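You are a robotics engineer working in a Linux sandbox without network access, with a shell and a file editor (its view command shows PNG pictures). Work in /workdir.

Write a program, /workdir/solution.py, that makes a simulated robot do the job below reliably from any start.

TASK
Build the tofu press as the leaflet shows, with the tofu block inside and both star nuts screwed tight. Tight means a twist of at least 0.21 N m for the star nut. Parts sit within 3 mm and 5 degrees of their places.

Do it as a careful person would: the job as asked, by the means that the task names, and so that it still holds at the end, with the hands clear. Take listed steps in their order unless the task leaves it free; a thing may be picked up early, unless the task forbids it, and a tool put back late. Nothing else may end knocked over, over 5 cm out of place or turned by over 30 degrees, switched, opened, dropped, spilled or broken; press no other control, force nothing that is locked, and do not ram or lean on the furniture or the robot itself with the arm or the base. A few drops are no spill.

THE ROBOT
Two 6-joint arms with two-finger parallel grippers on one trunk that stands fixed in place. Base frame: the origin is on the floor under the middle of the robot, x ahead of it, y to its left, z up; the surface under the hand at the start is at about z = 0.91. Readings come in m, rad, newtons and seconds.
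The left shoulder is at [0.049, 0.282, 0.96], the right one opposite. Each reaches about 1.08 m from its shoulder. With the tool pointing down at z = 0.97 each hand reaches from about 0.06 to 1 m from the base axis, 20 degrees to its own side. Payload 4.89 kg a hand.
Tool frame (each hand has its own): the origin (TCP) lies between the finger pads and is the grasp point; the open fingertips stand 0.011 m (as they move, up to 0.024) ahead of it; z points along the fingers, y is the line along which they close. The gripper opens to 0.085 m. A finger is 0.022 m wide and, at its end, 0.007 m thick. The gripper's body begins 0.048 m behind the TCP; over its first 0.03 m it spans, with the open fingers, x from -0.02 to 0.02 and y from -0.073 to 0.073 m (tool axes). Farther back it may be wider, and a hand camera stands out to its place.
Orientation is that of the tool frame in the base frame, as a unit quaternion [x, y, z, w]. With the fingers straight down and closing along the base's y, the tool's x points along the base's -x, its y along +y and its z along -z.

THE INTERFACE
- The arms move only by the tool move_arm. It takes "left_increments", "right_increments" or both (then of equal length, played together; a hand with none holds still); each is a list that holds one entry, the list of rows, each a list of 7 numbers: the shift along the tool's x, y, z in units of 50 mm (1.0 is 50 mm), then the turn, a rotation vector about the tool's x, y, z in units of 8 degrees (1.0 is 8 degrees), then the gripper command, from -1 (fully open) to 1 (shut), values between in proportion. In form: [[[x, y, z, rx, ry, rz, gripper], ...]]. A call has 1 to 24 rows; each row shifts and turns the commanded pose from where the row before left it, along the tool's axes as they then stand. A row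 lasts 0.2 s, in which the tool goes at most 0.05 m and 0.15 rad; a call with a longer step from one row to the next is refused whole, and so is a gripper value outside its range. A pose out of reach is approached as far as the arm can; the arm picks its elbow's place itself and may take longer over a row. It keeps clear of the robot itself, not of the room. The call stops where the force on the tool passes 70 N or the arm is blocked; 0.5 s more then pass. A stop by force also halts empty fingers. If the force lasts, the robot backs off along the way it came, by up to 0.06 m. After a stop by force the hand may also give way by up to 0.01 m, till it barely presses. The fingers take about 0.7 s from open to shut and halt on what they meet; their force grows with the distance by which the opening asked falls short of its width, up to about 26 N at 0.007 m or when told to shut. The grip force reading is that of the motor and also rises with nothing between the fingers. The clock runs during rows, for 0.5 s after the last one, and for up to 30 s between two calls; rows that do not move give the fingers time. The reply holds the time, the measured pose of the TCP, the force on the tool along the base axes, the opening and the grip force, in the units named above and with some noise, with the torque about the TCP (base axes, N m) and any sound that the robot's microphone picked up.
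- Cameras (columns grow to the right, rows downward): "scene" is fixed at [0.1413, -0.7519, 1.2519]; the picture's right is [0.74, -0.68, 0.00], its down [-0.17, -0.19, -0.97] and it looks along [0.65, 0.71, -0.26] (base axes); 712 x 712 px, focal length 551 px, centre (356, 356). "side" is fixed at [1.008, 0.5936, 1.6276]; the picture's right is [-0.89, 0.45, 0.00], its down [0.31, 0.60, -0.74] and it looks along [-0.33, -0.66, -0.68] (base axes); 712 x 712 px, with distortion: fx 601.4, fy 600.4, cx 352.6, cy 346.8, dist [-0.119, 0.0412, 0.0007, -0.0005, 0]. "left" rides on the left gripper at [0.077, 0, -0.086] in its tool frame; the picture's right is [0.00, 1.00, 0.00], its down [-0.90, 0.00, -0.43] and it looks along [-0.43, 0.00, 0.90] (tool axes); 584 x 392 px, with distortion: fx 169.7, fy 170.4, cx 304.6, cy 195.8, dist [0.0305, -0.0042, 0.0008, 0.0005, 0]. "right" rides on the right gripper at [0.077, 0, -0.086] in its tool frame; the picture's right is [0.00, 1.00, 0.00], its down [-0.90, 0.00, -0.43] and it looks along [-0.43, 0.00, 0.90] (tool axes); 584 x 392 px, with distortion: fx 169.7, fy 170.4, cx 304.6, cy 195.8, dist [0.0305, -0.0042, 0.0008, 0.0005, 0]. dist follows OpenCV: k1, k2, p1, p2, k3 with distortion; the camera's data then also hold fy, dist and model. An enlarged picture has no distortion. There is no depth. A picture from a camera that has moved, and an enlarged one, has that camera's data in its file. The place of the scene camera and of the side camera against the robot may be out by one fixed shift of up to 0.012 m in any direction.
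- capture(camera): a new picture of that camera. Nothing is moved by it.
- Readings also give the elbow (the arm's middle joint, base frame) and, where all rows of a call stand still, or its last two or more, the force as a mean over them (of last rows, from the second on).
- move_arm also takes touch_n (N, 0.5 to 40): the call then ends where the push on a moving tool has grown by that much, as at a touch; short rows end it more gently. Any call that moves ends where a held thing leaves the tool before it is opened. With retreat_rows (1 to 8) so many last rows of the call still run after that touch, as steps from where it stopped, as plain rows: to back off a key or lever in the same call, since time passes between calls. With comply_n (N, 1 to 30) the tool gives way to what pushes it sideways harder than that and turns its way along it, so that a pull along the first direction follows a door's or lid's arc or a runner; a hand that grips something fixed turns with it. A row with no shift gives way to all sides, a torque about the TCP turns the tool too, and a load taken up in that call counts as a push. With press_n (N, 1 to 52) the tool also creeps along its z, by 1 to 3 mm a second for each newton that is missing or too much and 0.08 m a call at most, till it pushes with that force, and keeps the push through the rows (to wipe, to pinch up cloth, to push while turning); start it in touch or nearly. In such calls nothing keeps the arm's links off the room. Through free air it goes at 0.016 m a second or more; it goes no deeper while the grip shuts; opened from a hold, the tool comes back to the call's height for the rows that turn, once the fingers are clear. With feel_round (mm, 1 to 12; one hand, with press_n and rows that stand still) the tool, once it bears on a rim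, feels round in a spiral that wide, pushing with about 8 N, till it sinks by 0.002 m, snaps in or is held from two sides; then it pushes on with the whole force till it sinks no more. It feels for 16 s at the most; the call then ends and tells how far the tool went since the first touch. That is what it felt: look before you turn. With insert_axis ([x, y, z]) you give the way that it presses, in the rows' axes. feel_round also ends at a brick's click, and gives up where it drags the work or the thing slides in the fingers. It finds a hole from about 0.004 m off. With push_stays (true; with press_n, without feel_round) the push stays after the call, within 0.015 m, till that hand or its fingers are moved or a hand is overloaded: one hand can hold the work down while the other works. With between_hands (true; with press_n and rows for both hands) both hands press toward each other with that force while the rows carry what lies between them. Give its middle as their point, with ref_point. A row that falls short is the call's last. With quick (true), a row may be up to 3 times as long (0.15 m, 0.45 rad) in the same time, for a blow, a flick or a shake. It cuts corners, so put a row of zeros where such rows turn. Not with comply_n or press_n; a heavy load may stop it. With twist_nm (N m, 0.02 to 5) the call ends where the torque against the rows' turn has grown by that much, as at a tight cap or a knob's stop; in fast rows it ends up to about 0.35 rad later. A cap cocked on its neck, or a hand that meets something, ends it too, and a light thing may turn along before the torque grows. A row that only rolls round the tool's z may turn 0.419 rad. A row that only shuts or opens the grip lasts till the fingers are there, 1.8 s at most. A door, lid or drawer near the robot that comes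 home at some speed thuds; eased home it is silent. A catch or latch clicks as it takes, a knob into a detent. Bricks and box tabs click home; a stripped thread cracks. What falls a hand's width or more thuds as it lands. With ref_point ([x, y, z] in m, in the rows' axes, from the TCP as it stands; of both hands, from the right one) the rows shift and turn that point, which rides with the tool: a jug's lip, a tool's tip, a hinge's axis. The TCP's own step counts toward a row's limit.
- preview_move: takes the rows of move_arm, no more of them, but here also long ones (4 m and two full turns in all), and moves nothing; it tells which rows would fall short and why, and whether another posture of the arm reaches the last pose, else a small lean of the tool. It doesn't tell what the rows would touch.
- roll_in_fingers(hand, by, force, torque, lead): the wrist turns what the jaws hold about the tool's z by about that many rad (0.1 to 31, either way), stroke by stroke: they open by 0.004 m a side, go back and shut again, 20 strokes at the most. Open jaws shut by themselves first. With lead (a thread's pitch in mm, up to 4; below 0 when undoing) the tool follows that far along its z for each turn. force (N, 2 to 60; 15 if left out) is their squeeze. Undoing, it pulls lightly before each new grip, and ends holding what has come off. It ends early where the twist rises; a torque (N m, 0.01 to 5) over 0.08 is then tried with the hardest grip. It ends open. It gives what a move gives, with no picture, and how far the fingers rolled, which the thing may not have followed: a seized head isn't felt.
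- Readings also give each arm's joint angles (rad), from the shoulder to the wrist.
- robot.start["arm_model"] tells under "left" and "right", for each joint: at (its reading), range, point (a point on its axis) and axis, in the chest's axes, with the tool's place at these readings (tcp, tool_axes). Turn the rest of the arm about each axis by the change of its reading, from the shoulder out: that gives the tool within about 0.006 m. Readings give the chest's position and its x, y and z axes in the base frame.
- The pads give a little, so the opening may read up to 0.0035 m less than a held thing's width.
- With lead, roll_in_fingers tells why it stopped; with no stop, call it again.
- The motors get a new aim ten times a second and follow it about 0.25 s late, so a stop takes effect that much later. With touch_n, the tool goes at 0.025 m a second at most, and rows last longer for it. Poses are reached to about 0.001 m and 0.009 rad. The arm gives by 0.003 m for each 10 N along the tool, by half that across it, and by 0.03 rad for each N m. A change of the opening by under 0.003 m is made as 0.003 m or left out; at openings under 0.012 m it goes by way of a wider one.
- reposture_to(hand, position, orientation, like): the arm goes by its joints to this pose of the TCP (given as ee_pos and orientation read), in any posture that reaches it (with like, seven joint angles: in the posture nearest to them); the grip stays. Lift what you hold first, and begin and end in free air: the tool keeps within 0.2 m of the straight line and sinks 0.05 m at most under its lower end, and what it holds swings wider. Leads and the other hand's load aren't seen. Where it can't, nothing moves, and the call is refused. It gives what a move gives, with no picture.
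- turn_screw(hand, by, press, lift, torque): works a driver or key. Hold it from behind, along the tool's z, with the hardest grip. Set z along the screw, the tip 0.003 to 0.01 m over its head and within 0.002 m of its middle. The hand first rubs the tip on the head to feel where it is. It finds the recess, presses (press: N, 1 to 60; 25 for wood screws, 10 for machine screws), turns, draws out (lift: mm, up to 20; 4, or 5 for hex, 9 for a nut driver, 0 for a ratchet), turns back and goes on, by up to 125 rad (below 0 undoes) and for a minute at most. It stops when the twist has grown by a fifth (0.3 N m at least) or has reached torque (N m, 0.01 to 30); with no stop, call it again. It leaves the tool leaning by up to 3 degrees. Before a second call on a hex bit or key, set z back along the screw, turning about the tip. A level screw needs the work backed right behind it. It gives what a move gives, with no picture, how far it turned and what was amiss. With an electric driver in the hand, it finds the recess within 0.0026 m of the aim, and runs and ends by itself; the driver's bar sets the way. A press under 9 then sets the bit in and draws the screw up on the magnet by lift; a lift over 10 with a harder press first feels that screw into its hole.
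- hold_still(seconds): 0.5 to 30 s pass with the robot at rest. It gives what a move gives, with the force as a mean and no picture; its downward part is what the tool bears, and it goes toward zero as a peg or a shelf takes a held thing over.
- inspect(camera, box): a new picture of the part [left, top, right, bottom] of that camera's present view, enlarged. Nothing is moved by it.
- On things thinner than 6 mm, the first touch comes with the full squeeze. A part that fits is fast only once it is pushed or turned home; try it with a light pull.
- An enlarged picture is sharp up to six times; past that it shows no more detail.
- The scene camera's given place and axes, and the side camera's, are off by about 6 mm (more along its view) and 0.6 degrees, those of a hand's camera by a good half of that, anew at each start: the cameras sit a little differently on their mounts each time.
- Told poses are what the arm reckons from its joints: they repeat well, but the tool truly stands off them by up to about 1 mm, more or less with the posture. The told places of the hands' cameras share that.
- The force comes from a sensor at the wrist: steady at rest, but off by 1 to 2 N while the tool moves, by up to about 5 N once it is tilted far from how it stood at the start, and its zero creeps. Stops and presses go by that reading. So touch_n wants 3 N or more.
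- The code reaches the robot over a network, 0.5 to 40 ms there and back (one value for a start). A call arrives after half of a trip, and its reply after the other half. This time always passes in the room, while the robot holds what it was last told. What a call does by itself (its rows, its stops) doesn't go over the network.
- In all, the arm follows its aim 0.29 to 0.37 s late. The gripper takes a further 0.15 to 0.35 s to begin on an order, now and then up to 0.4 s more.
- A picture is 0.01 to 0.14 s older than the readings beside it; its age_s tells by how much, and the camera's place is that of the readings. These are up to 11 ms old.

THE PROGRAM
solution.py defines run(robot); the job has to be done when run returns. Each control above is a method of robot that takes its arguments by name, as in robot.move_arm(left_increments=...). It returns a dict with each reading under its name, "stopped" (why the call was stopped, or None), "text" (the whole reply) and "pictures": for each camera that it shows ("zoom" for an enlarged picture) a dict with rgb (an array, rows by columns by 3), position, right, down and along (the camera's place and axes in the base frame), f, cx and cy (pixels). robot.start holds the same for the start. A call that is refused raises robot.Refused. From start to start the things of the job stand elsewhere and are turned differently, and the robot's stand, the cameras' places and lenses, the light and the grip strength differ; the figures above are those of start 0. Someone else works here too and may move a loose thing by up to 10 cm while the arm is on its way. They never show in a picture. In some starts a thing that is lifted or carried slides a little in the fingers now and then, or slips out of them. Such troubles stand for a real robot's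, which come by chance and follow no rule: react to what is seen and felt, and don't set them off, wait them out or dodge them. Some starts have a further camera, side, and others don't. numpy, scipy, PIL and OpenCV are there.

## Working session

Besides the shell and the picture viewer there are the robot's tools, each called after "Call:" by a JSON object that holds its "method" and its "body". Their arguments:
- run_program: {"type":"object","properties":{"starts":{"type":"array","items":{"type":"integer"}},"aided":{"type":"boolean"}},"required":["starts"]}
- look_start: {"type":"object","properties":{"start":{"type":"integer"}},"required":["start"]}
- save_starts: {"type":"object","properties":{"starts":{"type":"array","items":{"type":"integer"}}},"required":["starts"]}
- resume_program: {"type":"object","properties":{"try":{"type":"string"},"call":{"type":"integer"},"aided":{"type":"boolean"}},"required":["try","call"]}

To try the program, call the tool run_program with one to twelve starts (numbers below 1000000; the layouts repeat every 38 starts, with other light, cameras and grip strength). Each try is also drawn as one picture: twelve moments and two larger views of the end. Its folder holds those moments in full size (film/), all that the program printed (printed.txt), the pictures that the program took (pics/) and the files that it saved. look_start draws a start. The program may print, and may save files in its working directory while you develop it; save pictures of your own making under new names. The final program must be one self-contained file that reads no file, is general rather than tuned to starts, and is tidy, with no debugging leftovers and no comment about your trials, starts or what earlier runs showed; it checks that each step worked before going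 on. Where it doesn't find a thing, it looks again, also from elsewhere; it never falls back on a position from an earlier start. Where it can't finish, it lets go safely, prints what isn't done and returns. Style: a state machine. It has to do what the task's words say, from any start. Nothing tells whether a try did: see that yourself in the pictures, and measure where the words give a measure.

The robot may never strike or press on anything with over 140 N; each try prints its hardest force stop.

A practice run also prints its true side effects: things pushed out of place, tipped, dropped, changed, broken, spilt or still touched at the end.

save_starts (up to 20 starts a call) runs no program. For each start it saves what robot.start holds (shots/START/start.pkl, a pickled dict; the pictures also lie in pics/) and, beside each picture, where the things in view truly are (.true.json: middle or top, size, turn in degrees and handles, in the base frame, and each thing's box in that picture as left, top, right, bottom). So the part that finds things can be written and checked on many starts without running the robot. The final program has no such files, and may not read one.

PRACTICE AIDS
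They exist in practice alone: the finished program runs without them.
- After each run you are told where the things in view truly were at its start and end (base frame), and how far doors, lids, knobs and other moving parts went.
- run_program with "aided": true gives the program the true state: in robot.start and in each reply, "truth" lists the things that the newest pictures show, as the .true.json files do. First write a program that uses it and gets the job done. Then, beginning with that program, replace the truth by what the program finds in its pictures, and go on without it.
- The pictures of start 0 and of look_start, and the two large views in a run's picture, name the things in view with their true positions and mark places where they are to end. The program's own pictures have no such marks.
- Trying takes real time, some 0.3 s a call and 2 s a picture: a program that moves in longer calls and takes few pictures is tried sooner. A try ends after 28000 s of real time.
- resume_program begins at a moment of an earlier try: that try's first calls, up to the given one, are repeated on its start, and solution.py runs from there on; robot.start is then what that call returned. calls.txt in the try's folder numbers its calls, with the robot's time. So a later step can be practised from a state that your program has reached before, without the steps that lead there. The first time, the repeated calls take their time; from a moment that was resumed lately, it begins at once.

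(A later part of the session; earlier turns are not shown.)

```bash
cd /workdir; cat src/d_arm.py src/e_scene.py
```

```text
from b_parts import *  # build:drop


# ---------------------------------------------------------------------------
# The arms
# ---------------------------------------------------------------------------

OPENING = 85 * MM
ROW_TIME = 0.2
ROW_SHIFT = 50 * MM
ROW_TURN = 8 * DEG
MAX_ROWS = 24
FAST, CARRY, SLOW, CREEP = 0.22, 0.14, 0.025, 0.008
TOUCH = 5
DEADBAND = np.r_[[0.7 * MM] * 3, [0.4 * DEG] * 3]
HEADROOM = COUNTER + 0.16
TRANSIT = HEADROOM + 0.06


class Trouble(Exception):
    """A step did not come out as it should."""


def downward(azimuth, tilt=0.0):
    """A tool pointing down with its x along the azimuth, the fingers leaning that way by the tilt."""
    return turn(z=azimuth) @ turn(x=math.pi) @ turn(y=tilt)


def fingertip(gap):
    """How far the fingertips stand ahead of the TCP at this opening."""
    return math.sqrt(0.0575 ** 2 - (gap / 2 - 0.0057) ** 2) - 0.033


def hand_shape(gap):
    """The bulk of the fingers, their links, the palm and the cameras in the tool frame."""
    shape = Shape()
    h, tip = gap / 2 / MM, fingertip(gap) / MM
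    heel, knuckle = (h + 7, tip - 44), (h + 25, tip - 50.5)
    elbow = np.array([55, -63]) + gap / OPENING * np.array([7, -24])
    links = [((h + 8, tip - 15), (h + 14, tip - 46), 13.5), ((12.7, -77), heel, 19.5),
             (knuckle, elbow, 13.5), (elbow, (30.6, -83), 13.5)]
    for side in (turn(), turn(z=math.pi)):
        shape.bulk((-11, 11), (h, h + 7.5), (tip - 38, tip), side)
        for start, end, depth in links:
            y, z = np.subtract(end, start)
            frame = side @ shift(0, start[0] * MM, start[1] * MM) @ turn(x=math.atan2(z, y))
            shape.bulk((-depth, depth), (-5, math.hypot(y, z) + 5), (-6.5, 6.5), frame)
    shape.bulk((-30, 30), (-42.5, 42.5), (-100, -65)).bulk((30, 40), (-20, 20), (-100, -65))
    shape.bulk((-40, 40), (-42.5, 42.5), (-260, -100))
    return shape.bulk((-60, -35), (-22, 22), (-110, -70)).bulk((35, 100), (-22, 22), (-115, -72))


def angle_about(axis, a, b):
    return math.atan2(np.cross(a, b) @ axis, a @ b - (a @ axis) * (b @ axis))


class Kinematics:
    """Closed-form joint angles of one arm, in the posture that it starts in."""

    def __init__(self, model, chest):
        used = [0, 1, 3, 4, 5, 6]
        self.start = np.array(model["at"])[used]
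        self.range = np.array(model["range"])[used]
        self.point = np.array(model["point"])[used] + chest
        self.axis = unit(np.array(model["axis"])[used])
        self.tool = np.array(model["tool_axes"]).T
        self.hand = (model["tcp"] + chest - self.point[4]) @ self.tool[:, 2]
        self.offset = (self.point[4] - self.point[0]) @ self.axis[1]
        self.link = (self.point[5] - self.point[4]) @ self.axis[4]
        self.upper, self.fore = (v - self.axis[1] * (v @ self.axis[1])
                                 for v in np.diff(self.point[1:4], axis=0))
        self.branch = np.sign(np.cross(self.tool[:, 2], self.axis[1]) @ self.axis[4])

    def _wrist(self, T):
        wrist = T[:3, 3] - self.hand * T[:3, 2] - self.point[0]
        swing = math.atan2(wrist[1], wrist[0]) - math.asin(np.clip(self.offset / norm(wrist[:2]), -1, 1))
        normal = np.array([-math.sin(swing), math.cos(swing), 0.0])
        fifth = self.branch * unit(np.cross(T[:3, 2], normal))
        wrist = wrist - self.link * fifth
        return wrist - normal * (wrist @ normal), normal, fifth

    def slack(self, T):
        """How much farther the arm could stretch at this pose; below zero it is out of reach."""
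        return norm(self.upper) + norm(self.fore) - norm(self._wrist(T)[0])

    def _elbow(self, wrist, normal):
        a, b = norm(self.upper), norm(self.fore)
        d = min(norm(wrist), a + b)
        rise = math.acos(np.clip((a * a + d * d - b * b) / (2 * a * d), -1, 1))
        return a * Rotation.from_rotvec(-rise * normal).apply(unit(wrist))

    def links(self, T):
        """The boxes of the upper arm, the forearm and the wrist with the tool at this pose."""
        wrist, normal, fifth = self._wrist(T)
        elbow, aside = self._elbow(wrist, normal), self.offset * normal
        boxes = []
        for a, b in ((aside, elbow + aside), (elbow, wrist), (wrist + aside, wrist + aside + self.link * fifth)):
            axes = np.stack([unit(b - a), normal, np.cross(unit(b - a), normal)], 1)
            boxes.append((pose(self.point[0] + (a + b) / 2, axes), np.array([norm(b - a) / 2, 0, 0]) + 55 * MM))
        return boxes

    def joints(self, T):
        wrist, normal, fifth = self._wrist(T)
        upper = self._elbow(wrist, normal)
        pairs = [(self.axis[1], normal), (self.upper, upper), (self.fore, wrist - upper),
                 (self.axis[4], fifth), (self.tool[:, 2], T[:3, 2]), (self.tool[:, 0], T[:3, 0])]
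        R, change = np.eye(3), []
        for axis, (was, wanted) in zip(self.axis, pairs):
            change.append(angle_about(R @ axis, R @ was, wanted))
            R = R @ turn(*axis * change[-1])[:3, :3]
        middle = self.range.mean(1)
        return middle + wrap(self.start + change - middle)

    def allows(self, T, slack=8 * MM):
        q = self.joints(T)
        room = np.minimum(q - self.range[:, 0], self.range[:, 1] - q)
        return self.slack(T) > slack and room.min() > 0.1 and abs(math.sin(q[4])) > 0.3

    def roll(self, T):
        """The last joint's angle, counted about the tool's z."""
        return self.joints(T)[5] * np.sign(self.axis[5] @ self.tool[:, 2])


class Arm:
    """Moves one arm along straight lines and keeps its latest readings."""

    def __init__(self, robot, side):
        self.robot, self.side = robot, side
        self.reading = robot.start
        self.kinematics = Kinematics(robot.start["arm_model"][side], np.array(robot.start["chest position"]))
        self.shoulder = self.kinematics.point[0]
        self.aim = self.pose
        self.opening = OPENING

    def read(self, name):
        return np.array(self.reading[f"{self.side}_{name}"])

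    @property
    def pose(self):
        return pose(self.read("ee_pos"), Rotation.from_quat(self.read("orientation")).as_matrix())

    @property
    def gap(self):
        return float(self.read("finger_gap"))

    @property
    def boxes(self):
        return hand_shape(self.gap).boxes_at(self.pose) + self.kinematics.links(self.pose)

    def within_reach(self, T, slack=10 * MM):
        """The pose, drawn toward the shoulder as far as the arm needs."""
        for _ in range(3):
            lack = max(0.0, slack - self.kinematics.slack(T))
            T = shift(*unit((self.shoulder - T[:3, 3])[:2]) * lack * 1.05) @ T
        return T

    def path(self, start, goal, speed, spin=0.68):
        """Poses one row apart on the way to the goal; the wrist rolls the way that its joint allows."""
        kinematics = self.kinematics
        line = goal[:3, 3] - start[:3, 3]
        axis = np.cross(start[:3, 2], goal[:3, 2])
        lean = unit(axis) * math.atan2(norm(axis), start[:3, 2] @ goal[:3, 2])

        def leaning(s):
            return pose(start[:3, 3] + s * line, turn(*s * lean)[:3, :3] @ start[:3, :3])

        rolls = np.unwrap([kinematics.roll(leaning(s)) for s in np.linspace(0, 1, 5)])
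        roll = heading(inv(leaning(1.0)) @ goal)
        roll += 2 * math.pi * round((kinematics.roll(goal) - rolls[-1] - roll) / (2 * math.pi))
        count = math.ceil(max(norm(line) / speed, math.hypot(norm(lean), roll) / spin) / ROW_TIME - 1e-6)
        pace = np.r_[0.4, np.ones(count), 0.4] if count > 1 else np.ones(1)
        poses = [leaning(s) @ turn(z=s * roll) for s in np.cumsum(pace) / pace.sum()]
        least = min(kinematics.slack(start), kinematics.slack(goal), 10 * MM)
        return [self.within_reach(T, least) for T in poses[:-1]] + [goal]

    def play(self, poses, **options):
        """Send the poses as rows. Tells why the arm stopped early, if it did."""
        grip = 1 - 2 * self.opening / OPENING
        for k in range(0, len(poses), MAX_ROWS):
            rows, aim = [], self.aim
            for T in poses[k:k + MAX_ROWS]:
                step, aim = untwist(inv(aim) @ T), T
                rows.append([*(step[:3] / ROW_SHIFT).tolist(), *(step[3:] / ROW_TURN).tolist(), grip])
            self.reading = self.robot.move_arm(**{f"{self.side}_increments": [rows]}, **options)
            error = untwist(inv(aim) @ self.pose)
            astray = norm(error[:3]) > 10 * MM or norm(error[3:]) > 4 * DEG
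            stopped = self.reading["stopped"] or ("the arm fell short" if astray else None)
            slack = 0.0 if stopped or "press_n" in options else np.clip(0.7 * error, -DEADBAND, DEADBAND)
            self.aim = aim @ twist(error - slack)
            if stopped:
                return stopped
        return None

    def move(self, *goals, speed=FAST, spin=0.68):
        """Go through the goals in turn; anything that stops the arm is a trouble."""
        legs = zip((self.aim,) + goals, goals)
        stopped = self.play([T for start, goal in legs for T in self.path(start, goal, speed, spin)])
        if stopped:
            raise Trouble(stopped)

    def feel(self, goal, speed, force=TOUCH):
        """Go toward the goal till something is touched. Tells whether the arm was stopped."""
        return bool(self.play(self.path(self.aim, goal, speed, 0.15), touch_n=force))

    def lift(self, height, speed=FAST):
        if height > 0:
            self.move(self.within_reach(shift(z=height) @ self.aim, 3 * MM), speed=speed)

    def travel(self, goal, level, speed=FAST):
        """Go up to the level, across, and down to the goal."""
        over = [self.within_reach(shift(z=max(0.0, level - T[2, 3])) @ T) for T in (self.aim, goal)]
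        step = untwist(inv(self.aim) @ goal)
        near = norm((goal - self.aim)[:2, 3]) < 20 * MM and norm(step[3:]) < 15 * DEG
        self.move(*([] if near else over), goal, speed=speed)

    def settle(self, goal, points, tolerance):
        """Bring points that ride with the tool to where the goal puts them, as seen from above.

        The arm rounds off steps under a millimetre, so each try steps aside and comes back in one longer step.
        """
        wanted = apply(goal, points)
        for attempt in range(8):
            miss = np.linalg.norm((wanted - apply(self.pose, points))[:, :2], axis=1).max()
            if miss < tolerance * (1 + attempt / 8):
                return
            way = 0.3 + 1.7 * attempt
            aside = shift(5 * MM * math.cos(way), 5 * MM * math.sin(way), 3 * MM) @ turn(z=2 * DEG)
            stopped = self.play([about(wanted.mean(0), aside) @ goal, goal])
            if stopped:
                raise Trouble(stopped)

    def grip(self, opening):
        self.opening = float(np.clip(opening, 0.0, OPENING))
        self.play([self.aim])

    def call(self, control, **arguments):
        """Run one of the robot's own routines with this hand. Tells why it stopped early, if it did."""
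        self.reading = getattr(self.robot, control)(hand=self.side, **arguments)
        self.aim, self.opening = self.pose, self.gap
        return self.reading["stopped"]
from c_vision import *  # build:drop
from d_arm import *  # build:drop


# ---------------------------------------------------------------------------
# What is known of the things on the counter
# ---------------------------------------------------------------------------

class Part:
    """A thing that rests on the counter or rides on a carrier: the base, the rack or an arm."""

    def __init__(self, kind, T, carrier=None):
        self.kind, self.home = kind, T
        self.put(T, carrier)

    def put(self, T, carrier):
        self.carrier = carrier
        self.local = inv(carrier.pose) @ T if carrier else T

    @property
    def pose(self):
        return self.carrier.pose @ self.local if self.carrier else self.local

    @property
    def points(self):
        return apply(self.pose, self.kind.shape.point)


def racked_boards():
    """The boards that a full rack holds, with their poses in it."""
    return [(kind, shift(0, y * MM, RACK_FLOOR * MM)) for kind in (LONG, SHORT) for y in RACK_SLOTS[kind.name]]


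def loaded(kind, riders):
    shape = Shape().join(kind.shape, np.eye(4))
    for rider, local in riders:
        shape.join(rider.shape, local)
    return shape


class Scene:
    """All parts that have been found, and the ways to find them in a view."""

    def __init__(self):
        self.parts = []

    def first(self, kind):
        return next((part for part in self.parts if part.kind is kind), None)

    def missing(self, kinds):
        return [kind for kind in kinds if sum(part.kind is kind for part in self.parts) < max(1, len(kind.seats))]

    def riders(self, carrier, kind=None):
        return [part for part in self.parts if part.carrier is carrier and kind in (None, part.kind)]

    def loose(self, kind):
        return [part for part in self.parts
                if part.kind is kind and (part.carrier is None or part.carrier is self.first(RACK))]

    def shape(self, part):
        return loaded(part.kind, [(rider.kind, rider.local) for rider in self.riders(part)])

    def others(self, part):
        return [other for other in self.parts if part is None or part not in (other, other.carrier)]

    def boxes(self, without=None):
        return [box for part in self.others(without) for box in part.kind.shape.boxes_at(part.pose)]

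    def points(self, without=None):
        return np.vstack([part.points for part in self.others(without)] or [np.zeros((0, 3))])

    def measure(self, views, part, reach, sigma=FLAT, **options):
        """Fit a part and its riders to the views, starting from where it is believed to be."""
        return fit(views, self.shape(part), part.pose, self.boxes(part), reach, sigma, **options)

    def scan(self, view, kinds):
        """Look all over the view for these kinds, and move or add the parts that it shows."""
        sightings = []
        for kind in kinds:
            known = self.first(kind) if kind in (BASE, RACK) else None
            shape = self.shape(known) if known else loaded(kind, racked_boards() if kind is RACK else [])
            rest = shift(z=COUNTER + (DISH_FLOOR * MM if kind is TOFU else 0))
            for guess in candidates(view, shape, rest, kind.colours, 2 * math.pi if known else kind.period, 4):
                result = fit([view], shape, guess)
                if (result.support > kind.proof and result.firm > 0.7 * kind.proof and result.seen > 0.6
                        and view.tint(shape, result.pose, [], kind.colours) > 0.3):
                    sightings.append((result.support, kind, result.pose))
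        fresh = []
        for _, kind, T in sorted(sightings, key=lambda sighting: -sighting[0]):
            stale = [part for part in self.loose(kind) if part not in fresh]
            taken = [box for part in self.parts if part not in stale and part.carrier not in stale
                     for box in part.kind.shape.boxes_at(part.pose)]
            if clearance(lattice(kind.shape.boxes_at(T), (-0.8, -0.4, 0, 0.4, 0.8)), taken) < -MM:
                continue
            nearest = min(stale, key=lambda part: norm((part.pose - T)[:2, 3]), default=None)
            room = self.missing([kind])
            if nearest and (not room or norm((nearest.pose - T)[:2, 3]) < 25 * MM):
                nearest.put(T, None)
                fresh.append(nearest)
            elif room:
                fresh.append(self.add(kind, T))
        return fresh

    def add(self, kind, T):
        part = Part(kind, T)
        self.parts.append(part)
        if kind is RACK:
            self.parts += [Part(board, T @ local, part) for board, local in racked_boards()]
        return part


# ---------------------------------------------------------------------------
# The cameras
# ---------------------------------------------------------------------------

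def told_pose(picture):
    axes = np.stack([picture["right"], picture["down"], picture["along"]], 1)
    return pose(picture["position"], Rotation.from_matrix(axes).as_matrix())


class Camera:
    def __init__(self, robot, name):
        picture = robot.start["pictures"][name]
        self.robot, self.name, self.told = robot, name, told_pose(picture)
        self.f, self.centre = picture["f"], np.array([picture["cx"], picture["cy"]])
        self.size = np.array(np.shape(picture["rgb"])[1::-1])

    def zoom(self, T, points, margin):
        """An enlarged picture that frames the points, the camera standing at this pose."""
        local = apply(inv(T), points)
        pixels = (local[:, :2] / np.maximum(local[:, 2:], 20 * MM) * self.f + self.centre).clip(0, self.size)
        half = np.minimum(np.maximum(np.ptp(pixels, axis=0) / 2 + margin, self.size / 12 + 1), self.size / 2)
        middle = ((pixels.min(0) + pixels.max(0)) / 2).clip(half, self.size - half)
        box = np.r_[middle - half, middle + half].astype(int).tolist()
        return self.robot.inspect(camera=self.name, box=box)["pictures"]["zoom"]


class FixedCamera(Camera):
    """The scene camera. It is brought into line with a thing that a hand's camera has placed."""

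    ERROR = np.r_[[12 * MM] * 3, [0.7 * DEG] * 3]

    def __init__(self, robot):
        super().__init__(robot, "scene")
        self.pose, self.aligned = self.told, False

    def look(self, points, blinds):
        return View(self.zoom(self.pose, points, 8 if self.aligned else 25), self.pose, blinds)

    def align(self, view, shape, T, boxes):
        """Move the view's camera so that it shows the shape at this pose. Tells whether that worked."""
        pivot = pose(30 * MM * UP, (inv(T) @ view.camera)[:3, :3])
        stages = [(3 * MM, self.ERROR / 6)] if self.aligned else [(25 * MM, self.ERROR), (3 * MM, self.ERROR)]
        for reach, sigma in stages:
            result = fit([view], shape, T, boxes, reach, sigma, pivot)
            view.camera = T @ inv(result.pose) @ view.camera
        self.aligned = result.support > 0.5 and result.seen > 0.3
        self.pose = view.camera if self.aligned else self.told
        return self.aligned


class HandCamera(Camera):
    """A hand's camera and what has been learnt of how it truly sits on its mount."""

    MOUNT_ERROR = np.r_[[3 * MM] * 3, [0.4 * DEG] * 3]
    ARM_ERROR = np.r_[[0.3 * MM] * 3, [0.05 * DEG] * 3]

    def __init__(self, arm):
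        super().__init__(arm.robot, arm.side)
        self.arm, self.calibrated = arm, False
        self.nominal = self.mount = inv(arm.pose) @ self.told

    def look(self, points, margin=8):
        """An enlarged view of those of the points that the hand does not hide."""
        camera = self.arm.pose @ self.mount
        shown = ~hidden(points, camera[:3, 3], self.arm.boxes)
        picture = self.zoom(camera, points[shown] if shown.any() else points, margin)
        camera = told_pose(picture) @ inv(self.nominal) @ self.mount
        return View(picture, camera, self.arm.boxes)

    def vantage(self, target, distance, azimuth):
        """A tool pose in reach from which the camera looks at the target, as steeply as it can."""
        outward = unit((target - self.arm.shoulder) * [1, 1, 0])
        for lean in np.arange(0, 46, 7.5) * DEG:
            T = turn(*np.cross(outward, UP) * lean) @ downward(azimuth)
            T[:3, 3] = target - T[:3, :3] @ (self.mount[:3, 3] + distance * UP)
            T[2, 3] = max(T[2, 3], TRANSIT)
            if self.arm.kinematics.allows(T, 15 * MM):
                return T
        return None

    def calibrate(self, views, shape, T, boxes):
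        """Learn the mount from views of one resting thing. Tells that thing's pose."""
        tools = [view.camera @ inv(self.mount) for view in views]
        for reach in (22 * MM, 12 * MM, 6 * MM, 2 * MM, 1 * MM):
            sightings = []
            for view, tool in zip(views, tools):
                view.camera = tool @ self.mount
                result = fit([view], shape, T, boxes, reach, LOOSE)
                if result.support > 0.35:
                    spread = np.linalg.inv(result.information + np.diag(LOOSE ** -2)) + np.diag(self.ARM_ERROR ** 2)
                    sightings.append((tool, inv(view.camera) @ result.pose, np.linalg.cholesky(np.linalg.inv(spread))))
            if len(sightings) < 2:
                raise Trouble(f"the {self.arm.side} camera could not be calibrated")

            def solution(p, start=T):
                return self.nominal @ twist(p[:6] * self.MOUNT_ERROR), start @ shift(*p[6:8]) @ turn(z=p[8])

            def residuals(p):
                mount, T = solution(p)
                return np.concatenate([p[:6]] + [untwist(inv(T) @ tool @ mount @ seen) @ root
                                                 for tool, seen, root in sightings])

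            self.mount, T = solution(least_squares(residuals, np.zeros(9), x_scale="jac", loss="soft_l1").x)
        if any(fit([view], shape, T, boxes, MM, FLAT / 200).firm < 0.35 for view in views):
            raise Trouble("the views of the base do not agree")
        self.calibrated = True
        return T
```

```bash
cd /workdir; cat src/f_plan.py
```

```text
from e_scene import *  # build:drop


# ---------------------------------------------------------------------------
# Choosing how to take hold
# ---------------------------------------------------------------------------

HOVER = 3.5 * MM
OPEN_BY, RELEASE_BY = 18 * MM, 6 * MM

Hold = collections.namedtuple("Hold", "cost arm tool width")
Plan = collections.namedtuple("Plan", "cost arm tool width seat")
Pull = collections.namedtuple("Pull", "cost thing handle hold step angle")


def holds(kind, arms):
    """The ways to hold a kind of part: the tool's pose in the part's frame, at a cost."""
    grip = kind.grip
    for arm, spin, offset, tilt in itertools.product(arms, kind.turns, grip.offsets, grip.tilts):
        tool = (spin @ shift(offset * MM, 0, grip.height * MM) @ downward(0, tilt * DEG)
                @ shift(z=-fingertip(grip.width * MM)))
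        cost = grip.offsets.index(offset) + grip.tilts.index(tilt) + 3 * arms.index(arm)
        yield Hold(cost, arm, tool, grip.width * MM)


def lowest_carry(kind):
    """How far down on the base the fingers can take a part: those that it fills the mould with stay outside."""
    seat = kind.seats[0][2, 3]
    return max(seat, (WALL_TOP + 2 - kind.grip.height) * MM) if kind in (GRID, TOFU) else seat


def slid(pull, share=1.0):
    """The move that a thing has made after this share of a pull."""
    return about(pull.thing.pose[:3, 3], shift(*pull.step * share) @ turn(z=pull.angle * share))


class Planner:
    """Picks an arm and a hold that reach and keep the hand clear, both where a part is and where it goes."""

    def __init__(self, scene, arms):
        self.scene, self.shoulders = scene, np.array([arm.shoulder for arm in arms])
        self.kit = self.shoulders[:, :2].astype(np.float32)

    def note_kit(self):
        """Nothing unknown stands between the robot and the parts that were seen."""
        self.kit = cv2.convexHull(np.vstack([self.kit, self.scene.points()[:, :2]]).astype(np.float32))[:, 0]

    def beyond_kit(self, points):
        return max([0.0] + [-cv2.pointPolygonTest(self.kit, (float(x), float(y)), True) for x, y, _ in points])

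    def reach_cost(self, arm, T, lift):
        slack = min(arm.kinematics.slack(T), arm.kinematics.slack(shift(z=lift) @ T))
        return max(0.0, 30 * MM - slack) / (8 * MM) if slack > 6 * MM else math.inf

    def room_cost(self, arm, T, gap, points):
        """The cost of the hand standing at a pose, from what it comes near."""
        if not arm.kinematics.allows(T, 0):
            return math.inf
        boxes = hand_shape(gap).boxes_at(T)
        corners = lattice(boxes)
        room = clearance(points[np.linalg.norm(points - T[:3, 3], axis=1) < 0.2], boxes)
        if room < 0 or corners[:, 2].min() < COUNTER + MM:
            return math.inf
        beyond = self.beyond_kit(corners[corners[:, 2] < TRANSIT])
        return max(0.0, 5 * MM - room) / MM + max(0.0, beyond - 25 * MM) / (5 * MM)

    def placings(self, part, seats, arms, base):
        """The plans whose arm reaches the seat with the base at this pose, the cheapest first."""
        kind, plans = part.kind, []
        for hold, seat in itertools.product(holds(kind, arms), seats):
            for spin in kind.turns:
                low = base @ shift(z=lowest_carry(kind) - seat[2, 3]) @ seat @ spin @ hold.tool
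                lift = kind.entry + 2 * HOVER - lowest_carry(kind)
                plans.append(Plan(hold.cost + self.reach_cost(hold.arm, low, lift), *hold[1:], seat @ spin))
        return sorted((plan for plan in plans if plan.cost < math.inf), key=lambda plan: plan.cost)

    def plan(self, part, seats, arms, moved=None, move=np.eye(4)):
        """The best plan for a part, or None. The rack or the base may be thought of as moved."""
        base = self.scene.first(BASE)
        place = (move if moved is base else np.eye(4)) @ base.pose
        start = (move if moved and moved is part.carrier else np.eye(4)) @ part.pose
        lift = part.kind.size[2] + 6 * MM if part.carrier else 20 * MM
        points = np.vstack([apply(move, other.points) if moved and moved in (other, other.carrier) else other.points
                            for other in self.scene.others(part)])
        plans = [plan._replace(cost=plan.cost + self.reach_cost(plan.arm, start @ plan.tool, lift))
                 for plan in self.placings(part, seats, arms, place)]
        best = Plan(math.inf, None, None, None, None)
        for plan in sorted(plans, key=lambda plan: plan.cost):
            if plan.cost >= best.cost:
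                break
            low = place @ shift(z=lowest_carry(part.kind) - plan.seat[2, 3]) @ plan.seat @ plan.tool
            cost = plan.cost + self.room_cost(plan.arm, low, plan.width + RELEASE_BY, points)
            if cost < best.cost:
                cost += self.room_cost(plan.arm, start @ plan.tool, plan.width + OPEN_BY, points)
                cost += abs(plan.arm.kinematics.roll(low) - plan.arm.kinematics.roll(start @ plan.tool)) / 3
            if cost < best.cost:
                best = plan._replace(cost=cost)
        return best if best.arm else None

    def pull(self, part, seats, arms):
        """The least slide of the rack or the base that gives a plan for the part, or None."""
        things = [self.scene.first(BASE)] + ([part.carrier] if part.carrier else [])
        pulls = []
        for thing in things:
            toward = self.shoulders.mean(0) - thing.pose[:3, 3]
            angles = (0, -12, 12, -24, 24) if thing.kind is RACK else (0,)
            for swing, length, angle in itertools.product(range(-60, 61, 20), (15, 25, 35, 44), angles):
                step = turn(z=swing * DEG)[:3, :3] @ unit(toward * [1, 1, 0]) * length * MM
                pulls.append(Pull((length + abs(angle)) / 6, thing, None, None, step, angle * DEG))
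        best = Pull(math.inf, *[None] * 5)
        for pull in sorted(pulls, key=lambda pull: pull.cost):
            if pull.cost >= best.cost:
                break
            if not self.can_slide(pull):
                continue
            plan = self.plan(part, seats, arms, pull.thing, slid(pull))
            if plan and pull.cost + plan.cost < best.cost:
                handle, hold = self.handle(pull, arms)
                if handle:
                    best = pull._replace(cost=pull.cost + plan.cost, handle=handle, hold=hold)
        return best if best.thing else None

    def can_slide(self, pull):
        """Whether a slide stays near the thing's first place, off the other parts and within the kit."""
        thing = pull.thing
        total = slid(pull) @ thing.pose
        if norm((total - thing.home)[:2, 3]) > 45 * MM or abs(heading(inv(thing.home) @ total)) > 25 * DEG:
            return False
        outline = [(thing.pose, thing.kind.size / 2)]
        points = self.scene.points(thing) * [1, 1, 0] + COUNTER * UP
        least = min(clearance(points, outline), 3 * MM)
        return (all(clearance(apply(inv(slid(pull, share)), points), outline) >= least for share in (0.3, 0.6, 1))
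                and self.beyond_kit(apply(slid(pull), lattice(outline))) < 8 * MM)

    def handle(self, pull, arms):
        """The part by which a thing is best slid, and the hold on it."""
        thing = pull.thing
        handles = self.scene.riders(thing, BAR) or [thing] if thing.kind is BASE else self.scene.riders(thing)
        best = (math.inf, None, None)
        for handle in handles:
            points = np.vstack([part.points for part in self.scene.parts if part is not handle])
            for hold in holds(handle.kind, arms):
                T = handle.pose @ hold.tool
                cost = (hold.cost + norm((T - thing.pose)[:2, 3]) / (20 * MM)
                        + self.reach_cost(hold.arm, T, 40 * MM) + self.reach_cost(hold.arm, slid(pull) @ T, 40 * MM))
                if cost < best[0] and abs(hold.arm.kinematics.roll(T)) + abs(pull.angle) < 2.85:
                    cost += self.room_cost(hold.arm, T, hold.width + OPEN_BY, points)
                    best = (cost, handle, hold) if cost < best[0] else best
        return best[1:]
```

```bash
cd /workdir; cat src/g_job.py
```

```text
from f_plan import *  # build:drop


# ---------------------------------------------------------------------------
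# The job, as a state machine
# ---------------------------------------------------------------------------

State = enum.Enum("State", "SURVEY PLAN FIND PULL FETCH CARRY INSERT SCREW TIGHTEN CHECK RECOVER GIVE_UP FINISH DONE")

LOOKOUTS = [(0.8, 0.1), (0.43, -0.17), (0.6, 0.0), (0.9, 0.25), (0.4, 0.1), (0.7, -0.25), (0.65, 0.3), (0.35, -0.3)]
TRIES = 7
TIGHT = 0.42

NEAR = np.array([3 * MM, 3 * MM, 1 * MM, 0.1 * DEG, 0.1 * DEG, 2 * DEG])
GRIPPED = np.array([1.5 * MM, 1 * MM, 1.5 * MM, 0.3 * DEG, 0.4 * DEG, 0.4 * DEG])
SLID = np.array([8 * MM, 1 * MM, 8 * MM, 0.3 * DEG, 6 * DEG, 0.4 * DEG])
SEATED = np.array([1 * MM, 1 * MM, 1 * MM, 0.5 * DEG, 0.5 * DEG, 1 * DEG])
SEARCH = [(0, 0), (0, 0), (1, 0), (-1, 0), (0, 1), (0, -1)]


def foot(kind):
    """The two ends of a part's underside."""
    return np.array([[-0.5, 0, 0], [0.5, 0, 0]]) * kind.size


def on_counter(T):
    return shift(*T[:2, 3], COUNTER) @ turn(z=heading(T))


def refit(views, shape, T, boxes, near, far, **options):
    """Fit a shape as it is expected to stand, unless the views speak clearly for a larger move."""
    small, large = (fit(views, shape, T, boxes, reach, sigma, axes=UPRIGHT, **options)
                    for reach, sigma in ((MM, near), (10 * MM, far)))
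    return large if large.support > small.support + (0.03 if len(views) > 1 else 0.08) else small


class Job:
    def __init__(self, robot):
        self.arms = [Arm(robot, "right"), Arm(robot, "left")]
        self.cameras = {arm: HandCamera(arm) for arm in self.arms}
        self.watcher = FixedCamera(robot)
        self.scene = Scene()
        self.planner = Planner(self.scene, self.arms)
        self.parked = set()
        self.step = self.tries = 0
        self.part = self.plan = self.pull = None
        self.built = []

    arm = property(lambda self: self.arms[0])
    camera = property(lambda self: self.cameras[self.arm])
    base = property(lambda self: self.scene.first(BASE))
    kind = property(lambda self: LEAFLET[self.step])

    def run(self, state):
        while state is not State.DONE:
            try:
                state = getattr(self, "on_" + state.name.lower())()
            except (Trouble, self.arm.robot.Refused) as trouble:
                print(f"{state.name.lower()}: {trouble}")
                self.tries += 1
                state = (State.DONE if state in (State.GIVE_UP, State.FINISH) else
                         State.RECOVER if self.tries < TRIES else State.GIVE_UP)

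    # -- Arms and cameras ---------------------------------------------------

    def park(self, arm):
        if arm not in self.parked:
            spot = arm.shoulder + [0.42, math.copysign(0.26, arm.shoulder[1]), 0.32]
            arm.travel(shift(*spot) @ downward(math.pi), TRANSIT)
            self.parked.add(arm)

    def use(self, arm):
        """Work with this arm from now on; the other one stands aside."""
        self.arms.sort(key=lambda other: other is not arm)
        self.park(self.arms[1])
        self.parked.discard(arm)
        if self.base and not self.camera.calibrated:
            self.calibrate()

    def overlook(self, spot, kinds):
        """Look down on a spot from high up and scan for these kinds. Tells the parts seen."""
        target = np.array([spot[0], spot[1], COUNTER])
        options = [(arm, self.cameras[arm].vantage(target, 0.42, math.pi)) for arm in self.arms]
        options = [(arm, T) for arm, T in options if T is not None]
        if not options:
            return []
        arm, T = min(options, key=lambda option: option[1][2, 2] + 0.05 * self.arms.index(option[0]))
        self.use(arm)
        arm.opening = OPENING
        arm.travel(T, TRANSIT)
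        return self.scene.scan(self.camera.look(target + np.c_[circle(0.27), np.zeros(24)]), kinds)

    def calibrate(self):
        """Look at the base with the wrist turned three ways, to learn how the camera sits."""
        base, views = self.base, []
        target = apply(base.pose, [0, 0, DECK * MM])
        outward = math.atan2(*(target - self.arm.shoulder)[1::-1])
        for turned, aside in ((180, 0), (70, 0.05), (290, -0.05)):
            T = self.camera.vantage(target + base.pose[:3, 0] * aside, 0.27, outward + turned * DEG)
            if T is not None:
                self.arm.opening = OPENING
                self.arm.travel(T, TRANSIT)
                views.append(self.camera.look(base.points, 15))
        base.put(self.camera.calibrate(views, self.scene.shape(base), base.pose, self.scene.boxes(base)), None)

    def locate(self, view, part, reach):
        """Refresh a resting part's pose from a view. Tells how far it moved, or None if it isn't there."""
        result = self.scene.measure([view], part, reach)
        if result.firm < 0.8 * part.kind.proof or result.seen < 0.15:
            return None
        moved = np.linalg.norm(apply(result.pose, foot(part.kind)) - apply(part.pose, foot(part.kind)), axis=1).max()
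        part.put(result.pose, part.carrier)
        return moved

    def approach(self, part, hold):
        """Bring the open fingers over a part and look. Tells whether it is still about where it was."""
        arm = self.arm
        arm.opening = hold.width + OPEN_BY
        lift = part.kind.size[2] - part.kind.grip.height * MM + 30 * MM
        for _ in range(3):
            arm.travel(arm.within_reach(shift(z=lift) @ part.pose @ hold.tool, 6 * MM), TRANSIT)
            things = [part.carrier, part] if part.carrier else [part]
            view = self.camera.look(np.vstack([thing.points for thing in things]), 20)
            moved = [self.locate(view, thing, reach) for thing, reach in zip(things, (12 * MM, 3 * MM))]
            if None in moved:
                return False
            if sum(moved) < 6 * MM:
                return True
        return False

    def seize(self, part, hold):
        """Go down round a part and shut the fingers on it."""
        arm, goal = self.arm, part.pose @ hold.tool
        arm.move(shift(z=part.kind.size[2] - part.kind.grip.height * MM + 8 * MM) @ goal, speed=CARRY)
        if arm.feel(goal, SLOW):
            raise Trouble(f"the fingers met something on the way to the {part.kind.name}")
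        for opening in part.kind.grip.squeeze:
            arm.grip(opening * MM)
        if part.kind is not TOFU and abs(arm.gap - hold.width) > 3.5 * MM:
            raise Trouble(f"the fingers missed the {part.kind.name}")

    def let_go(self, width, lift):
        self.arm.grip(width + RELEASE_BY)
        self.arm.lift(lift, 2 * SLOW)

    # -- Placing ------------------------------------------------------------

    def free_seats(self):
        return [seat for seat in self.kind.seats
                if not any(part.kind is self.kind and norm((part.local - seat)[:2, 3]) < 20 * MM for part in self.built)]

    def watch(self, reach):
        """Look at the press and the part from the hand and from the side, and refresh the press's pose."""
        part, base, scene = self.part, self.base, self.scene
        points = np.vstack([base.points, part.points])
        views = [self.camera.look(points), self.watcher.look(points, self.arm.boxes + self.arms[1].boxes)]
        base.put(on_counter(base.pose), None)
        shape = loaded(BASE, [(other.kind, other.local) for other in self.built])
        boxes = part.kind.shape.boxes_at(part.pose) + [box for other in scene.others(base)
                                                       for box in other.kind.shape.boxes_at(other.pose)]
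        press = fit(views[:1], shape, base.pose, boxes, reach, NEAR)
        if press.support < 0.35:
            raise Trouble("the press is not where it was")
        base.put(press.pose, None)
        return views if self.watcher.align(views[1], shape, base.pose, boxes) else views[:1]

    def observe(self, reach):
        """Refresh the press's pose and the way that the part sits in the fingers."""
        part, tool = self.part, self.plan.tool
        views = self.watch(reach)
        pads = shift(*tool[:3, 3]) @ turn(z=heading(tool))
        slide = untwist(inv(pads) @ tool @ part.local @ pads) * [1, 0, 1, 0, 1, 0]
        start = self.arm.pose @ inv(tool) @ pads @ twist(slide) @ inv(pads)
        shape = tofu_shape(self.arm.gap / MM - 0.7) if part.kind is TOFU else part.kind.shape
        held = refit(views, shape, start, self.scene.boxes(part), GRIPPED, SLID, pivot=pads)
        if held.support < 0.3:
            raise Trouble(f"the {part.kind.name} is not in the fingers")
        part.put(held.pose, self.arm)

    def tool_for(self, height, offset=(0, 0)):
        """The tool's pose that holds the part over its seat, its underside at this height on the base."""
        seat = self.plan.seat
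        return self.base.pose @ shift(z=height - seat[2, 3]) @ seat @ shift(*offset) @ inv(self.part.local)

    def heights(self):
        """How high on the base the two ends of the part's underside are."""
        return apply(inv(self.base.pose) @ self.part.pose, foot(self.kind))[:, 2]

    def line_up(self, offset=(0, 0)):
        """Hover just over the entry, as exactly as the pictures and the arm allow."""
        arm, kind = self.arm, self.kind
        for _ in range(3):
            if self.heights().min() > kind.entry + 5 * HOVER:
                arm.move(self.tool_for(kind.entry + 4 * HOVER), speed=CARRY)
            if arm.feel(self.tool_for(kind.entry + HOVER, offset), SLOW):
                arm.lift(3 * HOVER, SLOW)
            self.observe(3 * MM)
            error = untwist(inv(arm.pose) @ self.tool_for(kind.entry + HOVER, offset))
            if norm(error[:3]) < 2.5 * MM and norm(error[3:]) < 1 * DEG:
                break
        arm.settle(self.tool_for(kind.entry + HOVER, offset), apply(self.part.local, foot(kind)), kind.play)

    # -- States -------------------------------------------------------------

    def on_survey(self):
        for kinds in ([BASE], [RACK, GRID, TOFU, LID, BAR, NUT]):
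            for spot in LOOKOUTS:
                if self.scene.missing(kinds):
                    self.overlook(spot, self.scene.missing(kinds))
            if self.scene.missing(kinds):
                raise Trouble("not found: " + ", ".join(kind.name for kind in self.scene.missing(kinds)))
        self.planner.note_kit()
        return State.PLAN

    def on_plan(self):
        if self.step == len(LEAFLET):
            return State.FINISH
        parts = [part for part in self.scene.parts if part.kind is self.kind and part not in self.built]
        self.part = max(parts, key=lambda part: (part.carrier is self.base, norm(part.pose[:2, 3])))
        seats = self.free_seats()
        if self.kind is NUT:
            seats = [max(seats, key=lambda seat: norm((self.base.pose @ seat)[:2, 3]))]
        self.plan = self.planner.plan(self.part, seats, self.arms)
        if not self.plan or self.plan.cost > 12:
            self.pull = self.planner.pull(self.part, seats, self.arms)
            if self.pull and (not self.plan or self.pull.cost < self.plan.cost):
                return State.PULL
        if not self.plan:
            raise Trouble(f"no way to take the {self.kind.name}")
        return State.FETCH

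    def on_find(self):
        thing = self.part.carrier or self.part
        for spot in [thing.pose[:2, 3]] + sorted(LOOKOUTS, key=lambda spot: norm(spot - thing.pose[:2, 3])):
            if thing in self.overlook(spot, [thing.kind]):
                return State.PLAN
        raise Trouble(f"the {thing.kind.name} was not found")

    def on_pull(self):
        pull, hold = self.pull, self.pull.hold
        self.use(hold.arm)
        if not self.approach(pull.handle, hold):
            self.part = pull.handle
            raise Trouble(f"the {pull.thing.kind.name} is not where it was")
        self.seize(pull.handle, hold)
        start = self.arm.aim
        self.arm.play([slid(pull, share) @ start for share in np.linspace(0, 1, 17)[1:]], touch_n=14)
        pull.thing.put(on_counter(self.arm.pose @ inv(start) @ pull.thing.pose), None)
        self.let_go(hold.width, 50 * MM)
        self.locate(self.camera.look(pull.thing.points, 15), pull.thing, 8 * MM)
        return State.PLAN

    def on_fetch(self):
        part, plan = self.part, self.plan
        self.use(plan.arm)
        if not self.approach(part, plan):
            raise Trouble(f"the {part.kind.name} is not where it was")
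        self.seize(part, plan)
        lift = part.kind.size[2] + 6 * MM if part.carrier else 20 * MM
        part.put(part.pose, self.arm)
        self.arm.lift(12 * MM, SLOW)
        self.arm.lift(lift - 12 * MM, CARRY)
        return State.CARRY

    def on_carry(self):
        arm = self.arm
        goal = arm.within_reach(self.tool_for(HEADROOM - COUNTER))
        arm.travel(goal, goal[2, 3], CARRY)
        self.observe(10 * MM)
        return State.SCREW if self.kind is NUT else State.INSERT

    def on_insert(self):
        arm, kind, part = self.arm, self.kind, self.part
        lowest = lowest_carry(kind)
        for offset in SEARCH:
            self.line_up(np.multiply(offset, 0.9 * MM))
            arm.feel(shift(z=lowest - self.heights().mean()) @ arm.aim, CREEP, kind.push)
            self.observe(2 * MM)
            if self.heights().max() < lowest + 2.5 * MM:
                part.put(self.base.pose @ self.plan.seat, self.base)
                self.let_go(self.plan.width, 30 * MM)
                return State.CHECK
            arm.lift(kind.entry + 2 * HOVER - self.heights().min(), SLOW)
        raise Trouble(f"the {kind.name} does not go in")

    def on_screw(self):
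        arm = self.arm
        self.line_up()
        arm.play([arm.aim] * 8, press_n=6)
        if abs(self.heights().mean() - STUD_TOP * MM) > 2.5 * MM:
            raise Trouble("the nut does not sit on its stud")
        self.part.put(self.base.pose @ self.plan.seat, self.base)
        for _ in range(4):
            if arm.call("roll_in_fingers", by=31, lead=1.25, torque=0.22):
                return State.TIGHTEN
        raise Trouble("the nut turns without coming down")

    def on_tighten(self):
        """Bear down on the nut, so that the press can't turn on the counter, and twist."""
        arm = self.arm
        arm.grip(0)
        rest = arm.read("wrist_torque")[2]
        arm.move(shift(z=-6 * MM) @ arm.aim, speed=CREEP)
        for _ in range(30):
            arm.play([arm.aim @ turn(z=3 * DEG)])
            if arm.read("wrist_torque")[2] - rest > TIGHT:
                self.let_go(arm.gap + 8 * MM, 40 * MM)
                return State.CHECK
        raise Trouble("the nut does not get tight")

    def on_check(self):
        part, base = self.part, self.base
        views = self.watch(5 * MM)
        boxes = self.scene.boxes(part)
        if part.kind is NUT:
            part.put(max((fit(views, NUT.shape, part.pose @ turn(z=a * DEG), boxes, 3 * MM) for a in (-20, 0, 20)),
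                         key=lambda result: result.support).pose, base)
        result = refit(views, part.kind.shape, part.pose, boxes, SEATED, LOOSE)
        corners = lattice(part.kind.shape.boxes)
        off = np.abs(apply(result.pose, corners) - apply(part.pose, corners)).max(0)
        if result.support < 0.35 or off[2] > 2.5 * MM or off.max() > 4 * MM:
            part.put(result.pose, base)
            raise Trouble(f"the {part.kind.name} does not sit in its place")
        self.built.append(part)
        self.step, self.tries = self.step + 1, 0
        return State.PLAN

    def on_recover(self):
        if self.part is None:
            return State.SURVEY
        if self.part.carrier is self.arm:
            return State.GIVE_UP
        self.let_go(self.arm.gap, 40 * MM)
        return State.FIND

    def on_give_up(self):
        print("Not done: " + ", ".join(kind.name for kind in LEAFLET[self.step:]))
        return State.DONE

    def on_finish(self):
        self.park(self.arm)
        print("The press is built.")
        return State.DONE


def run(robot):
    Job(robot).run(State.SURVEY)
```

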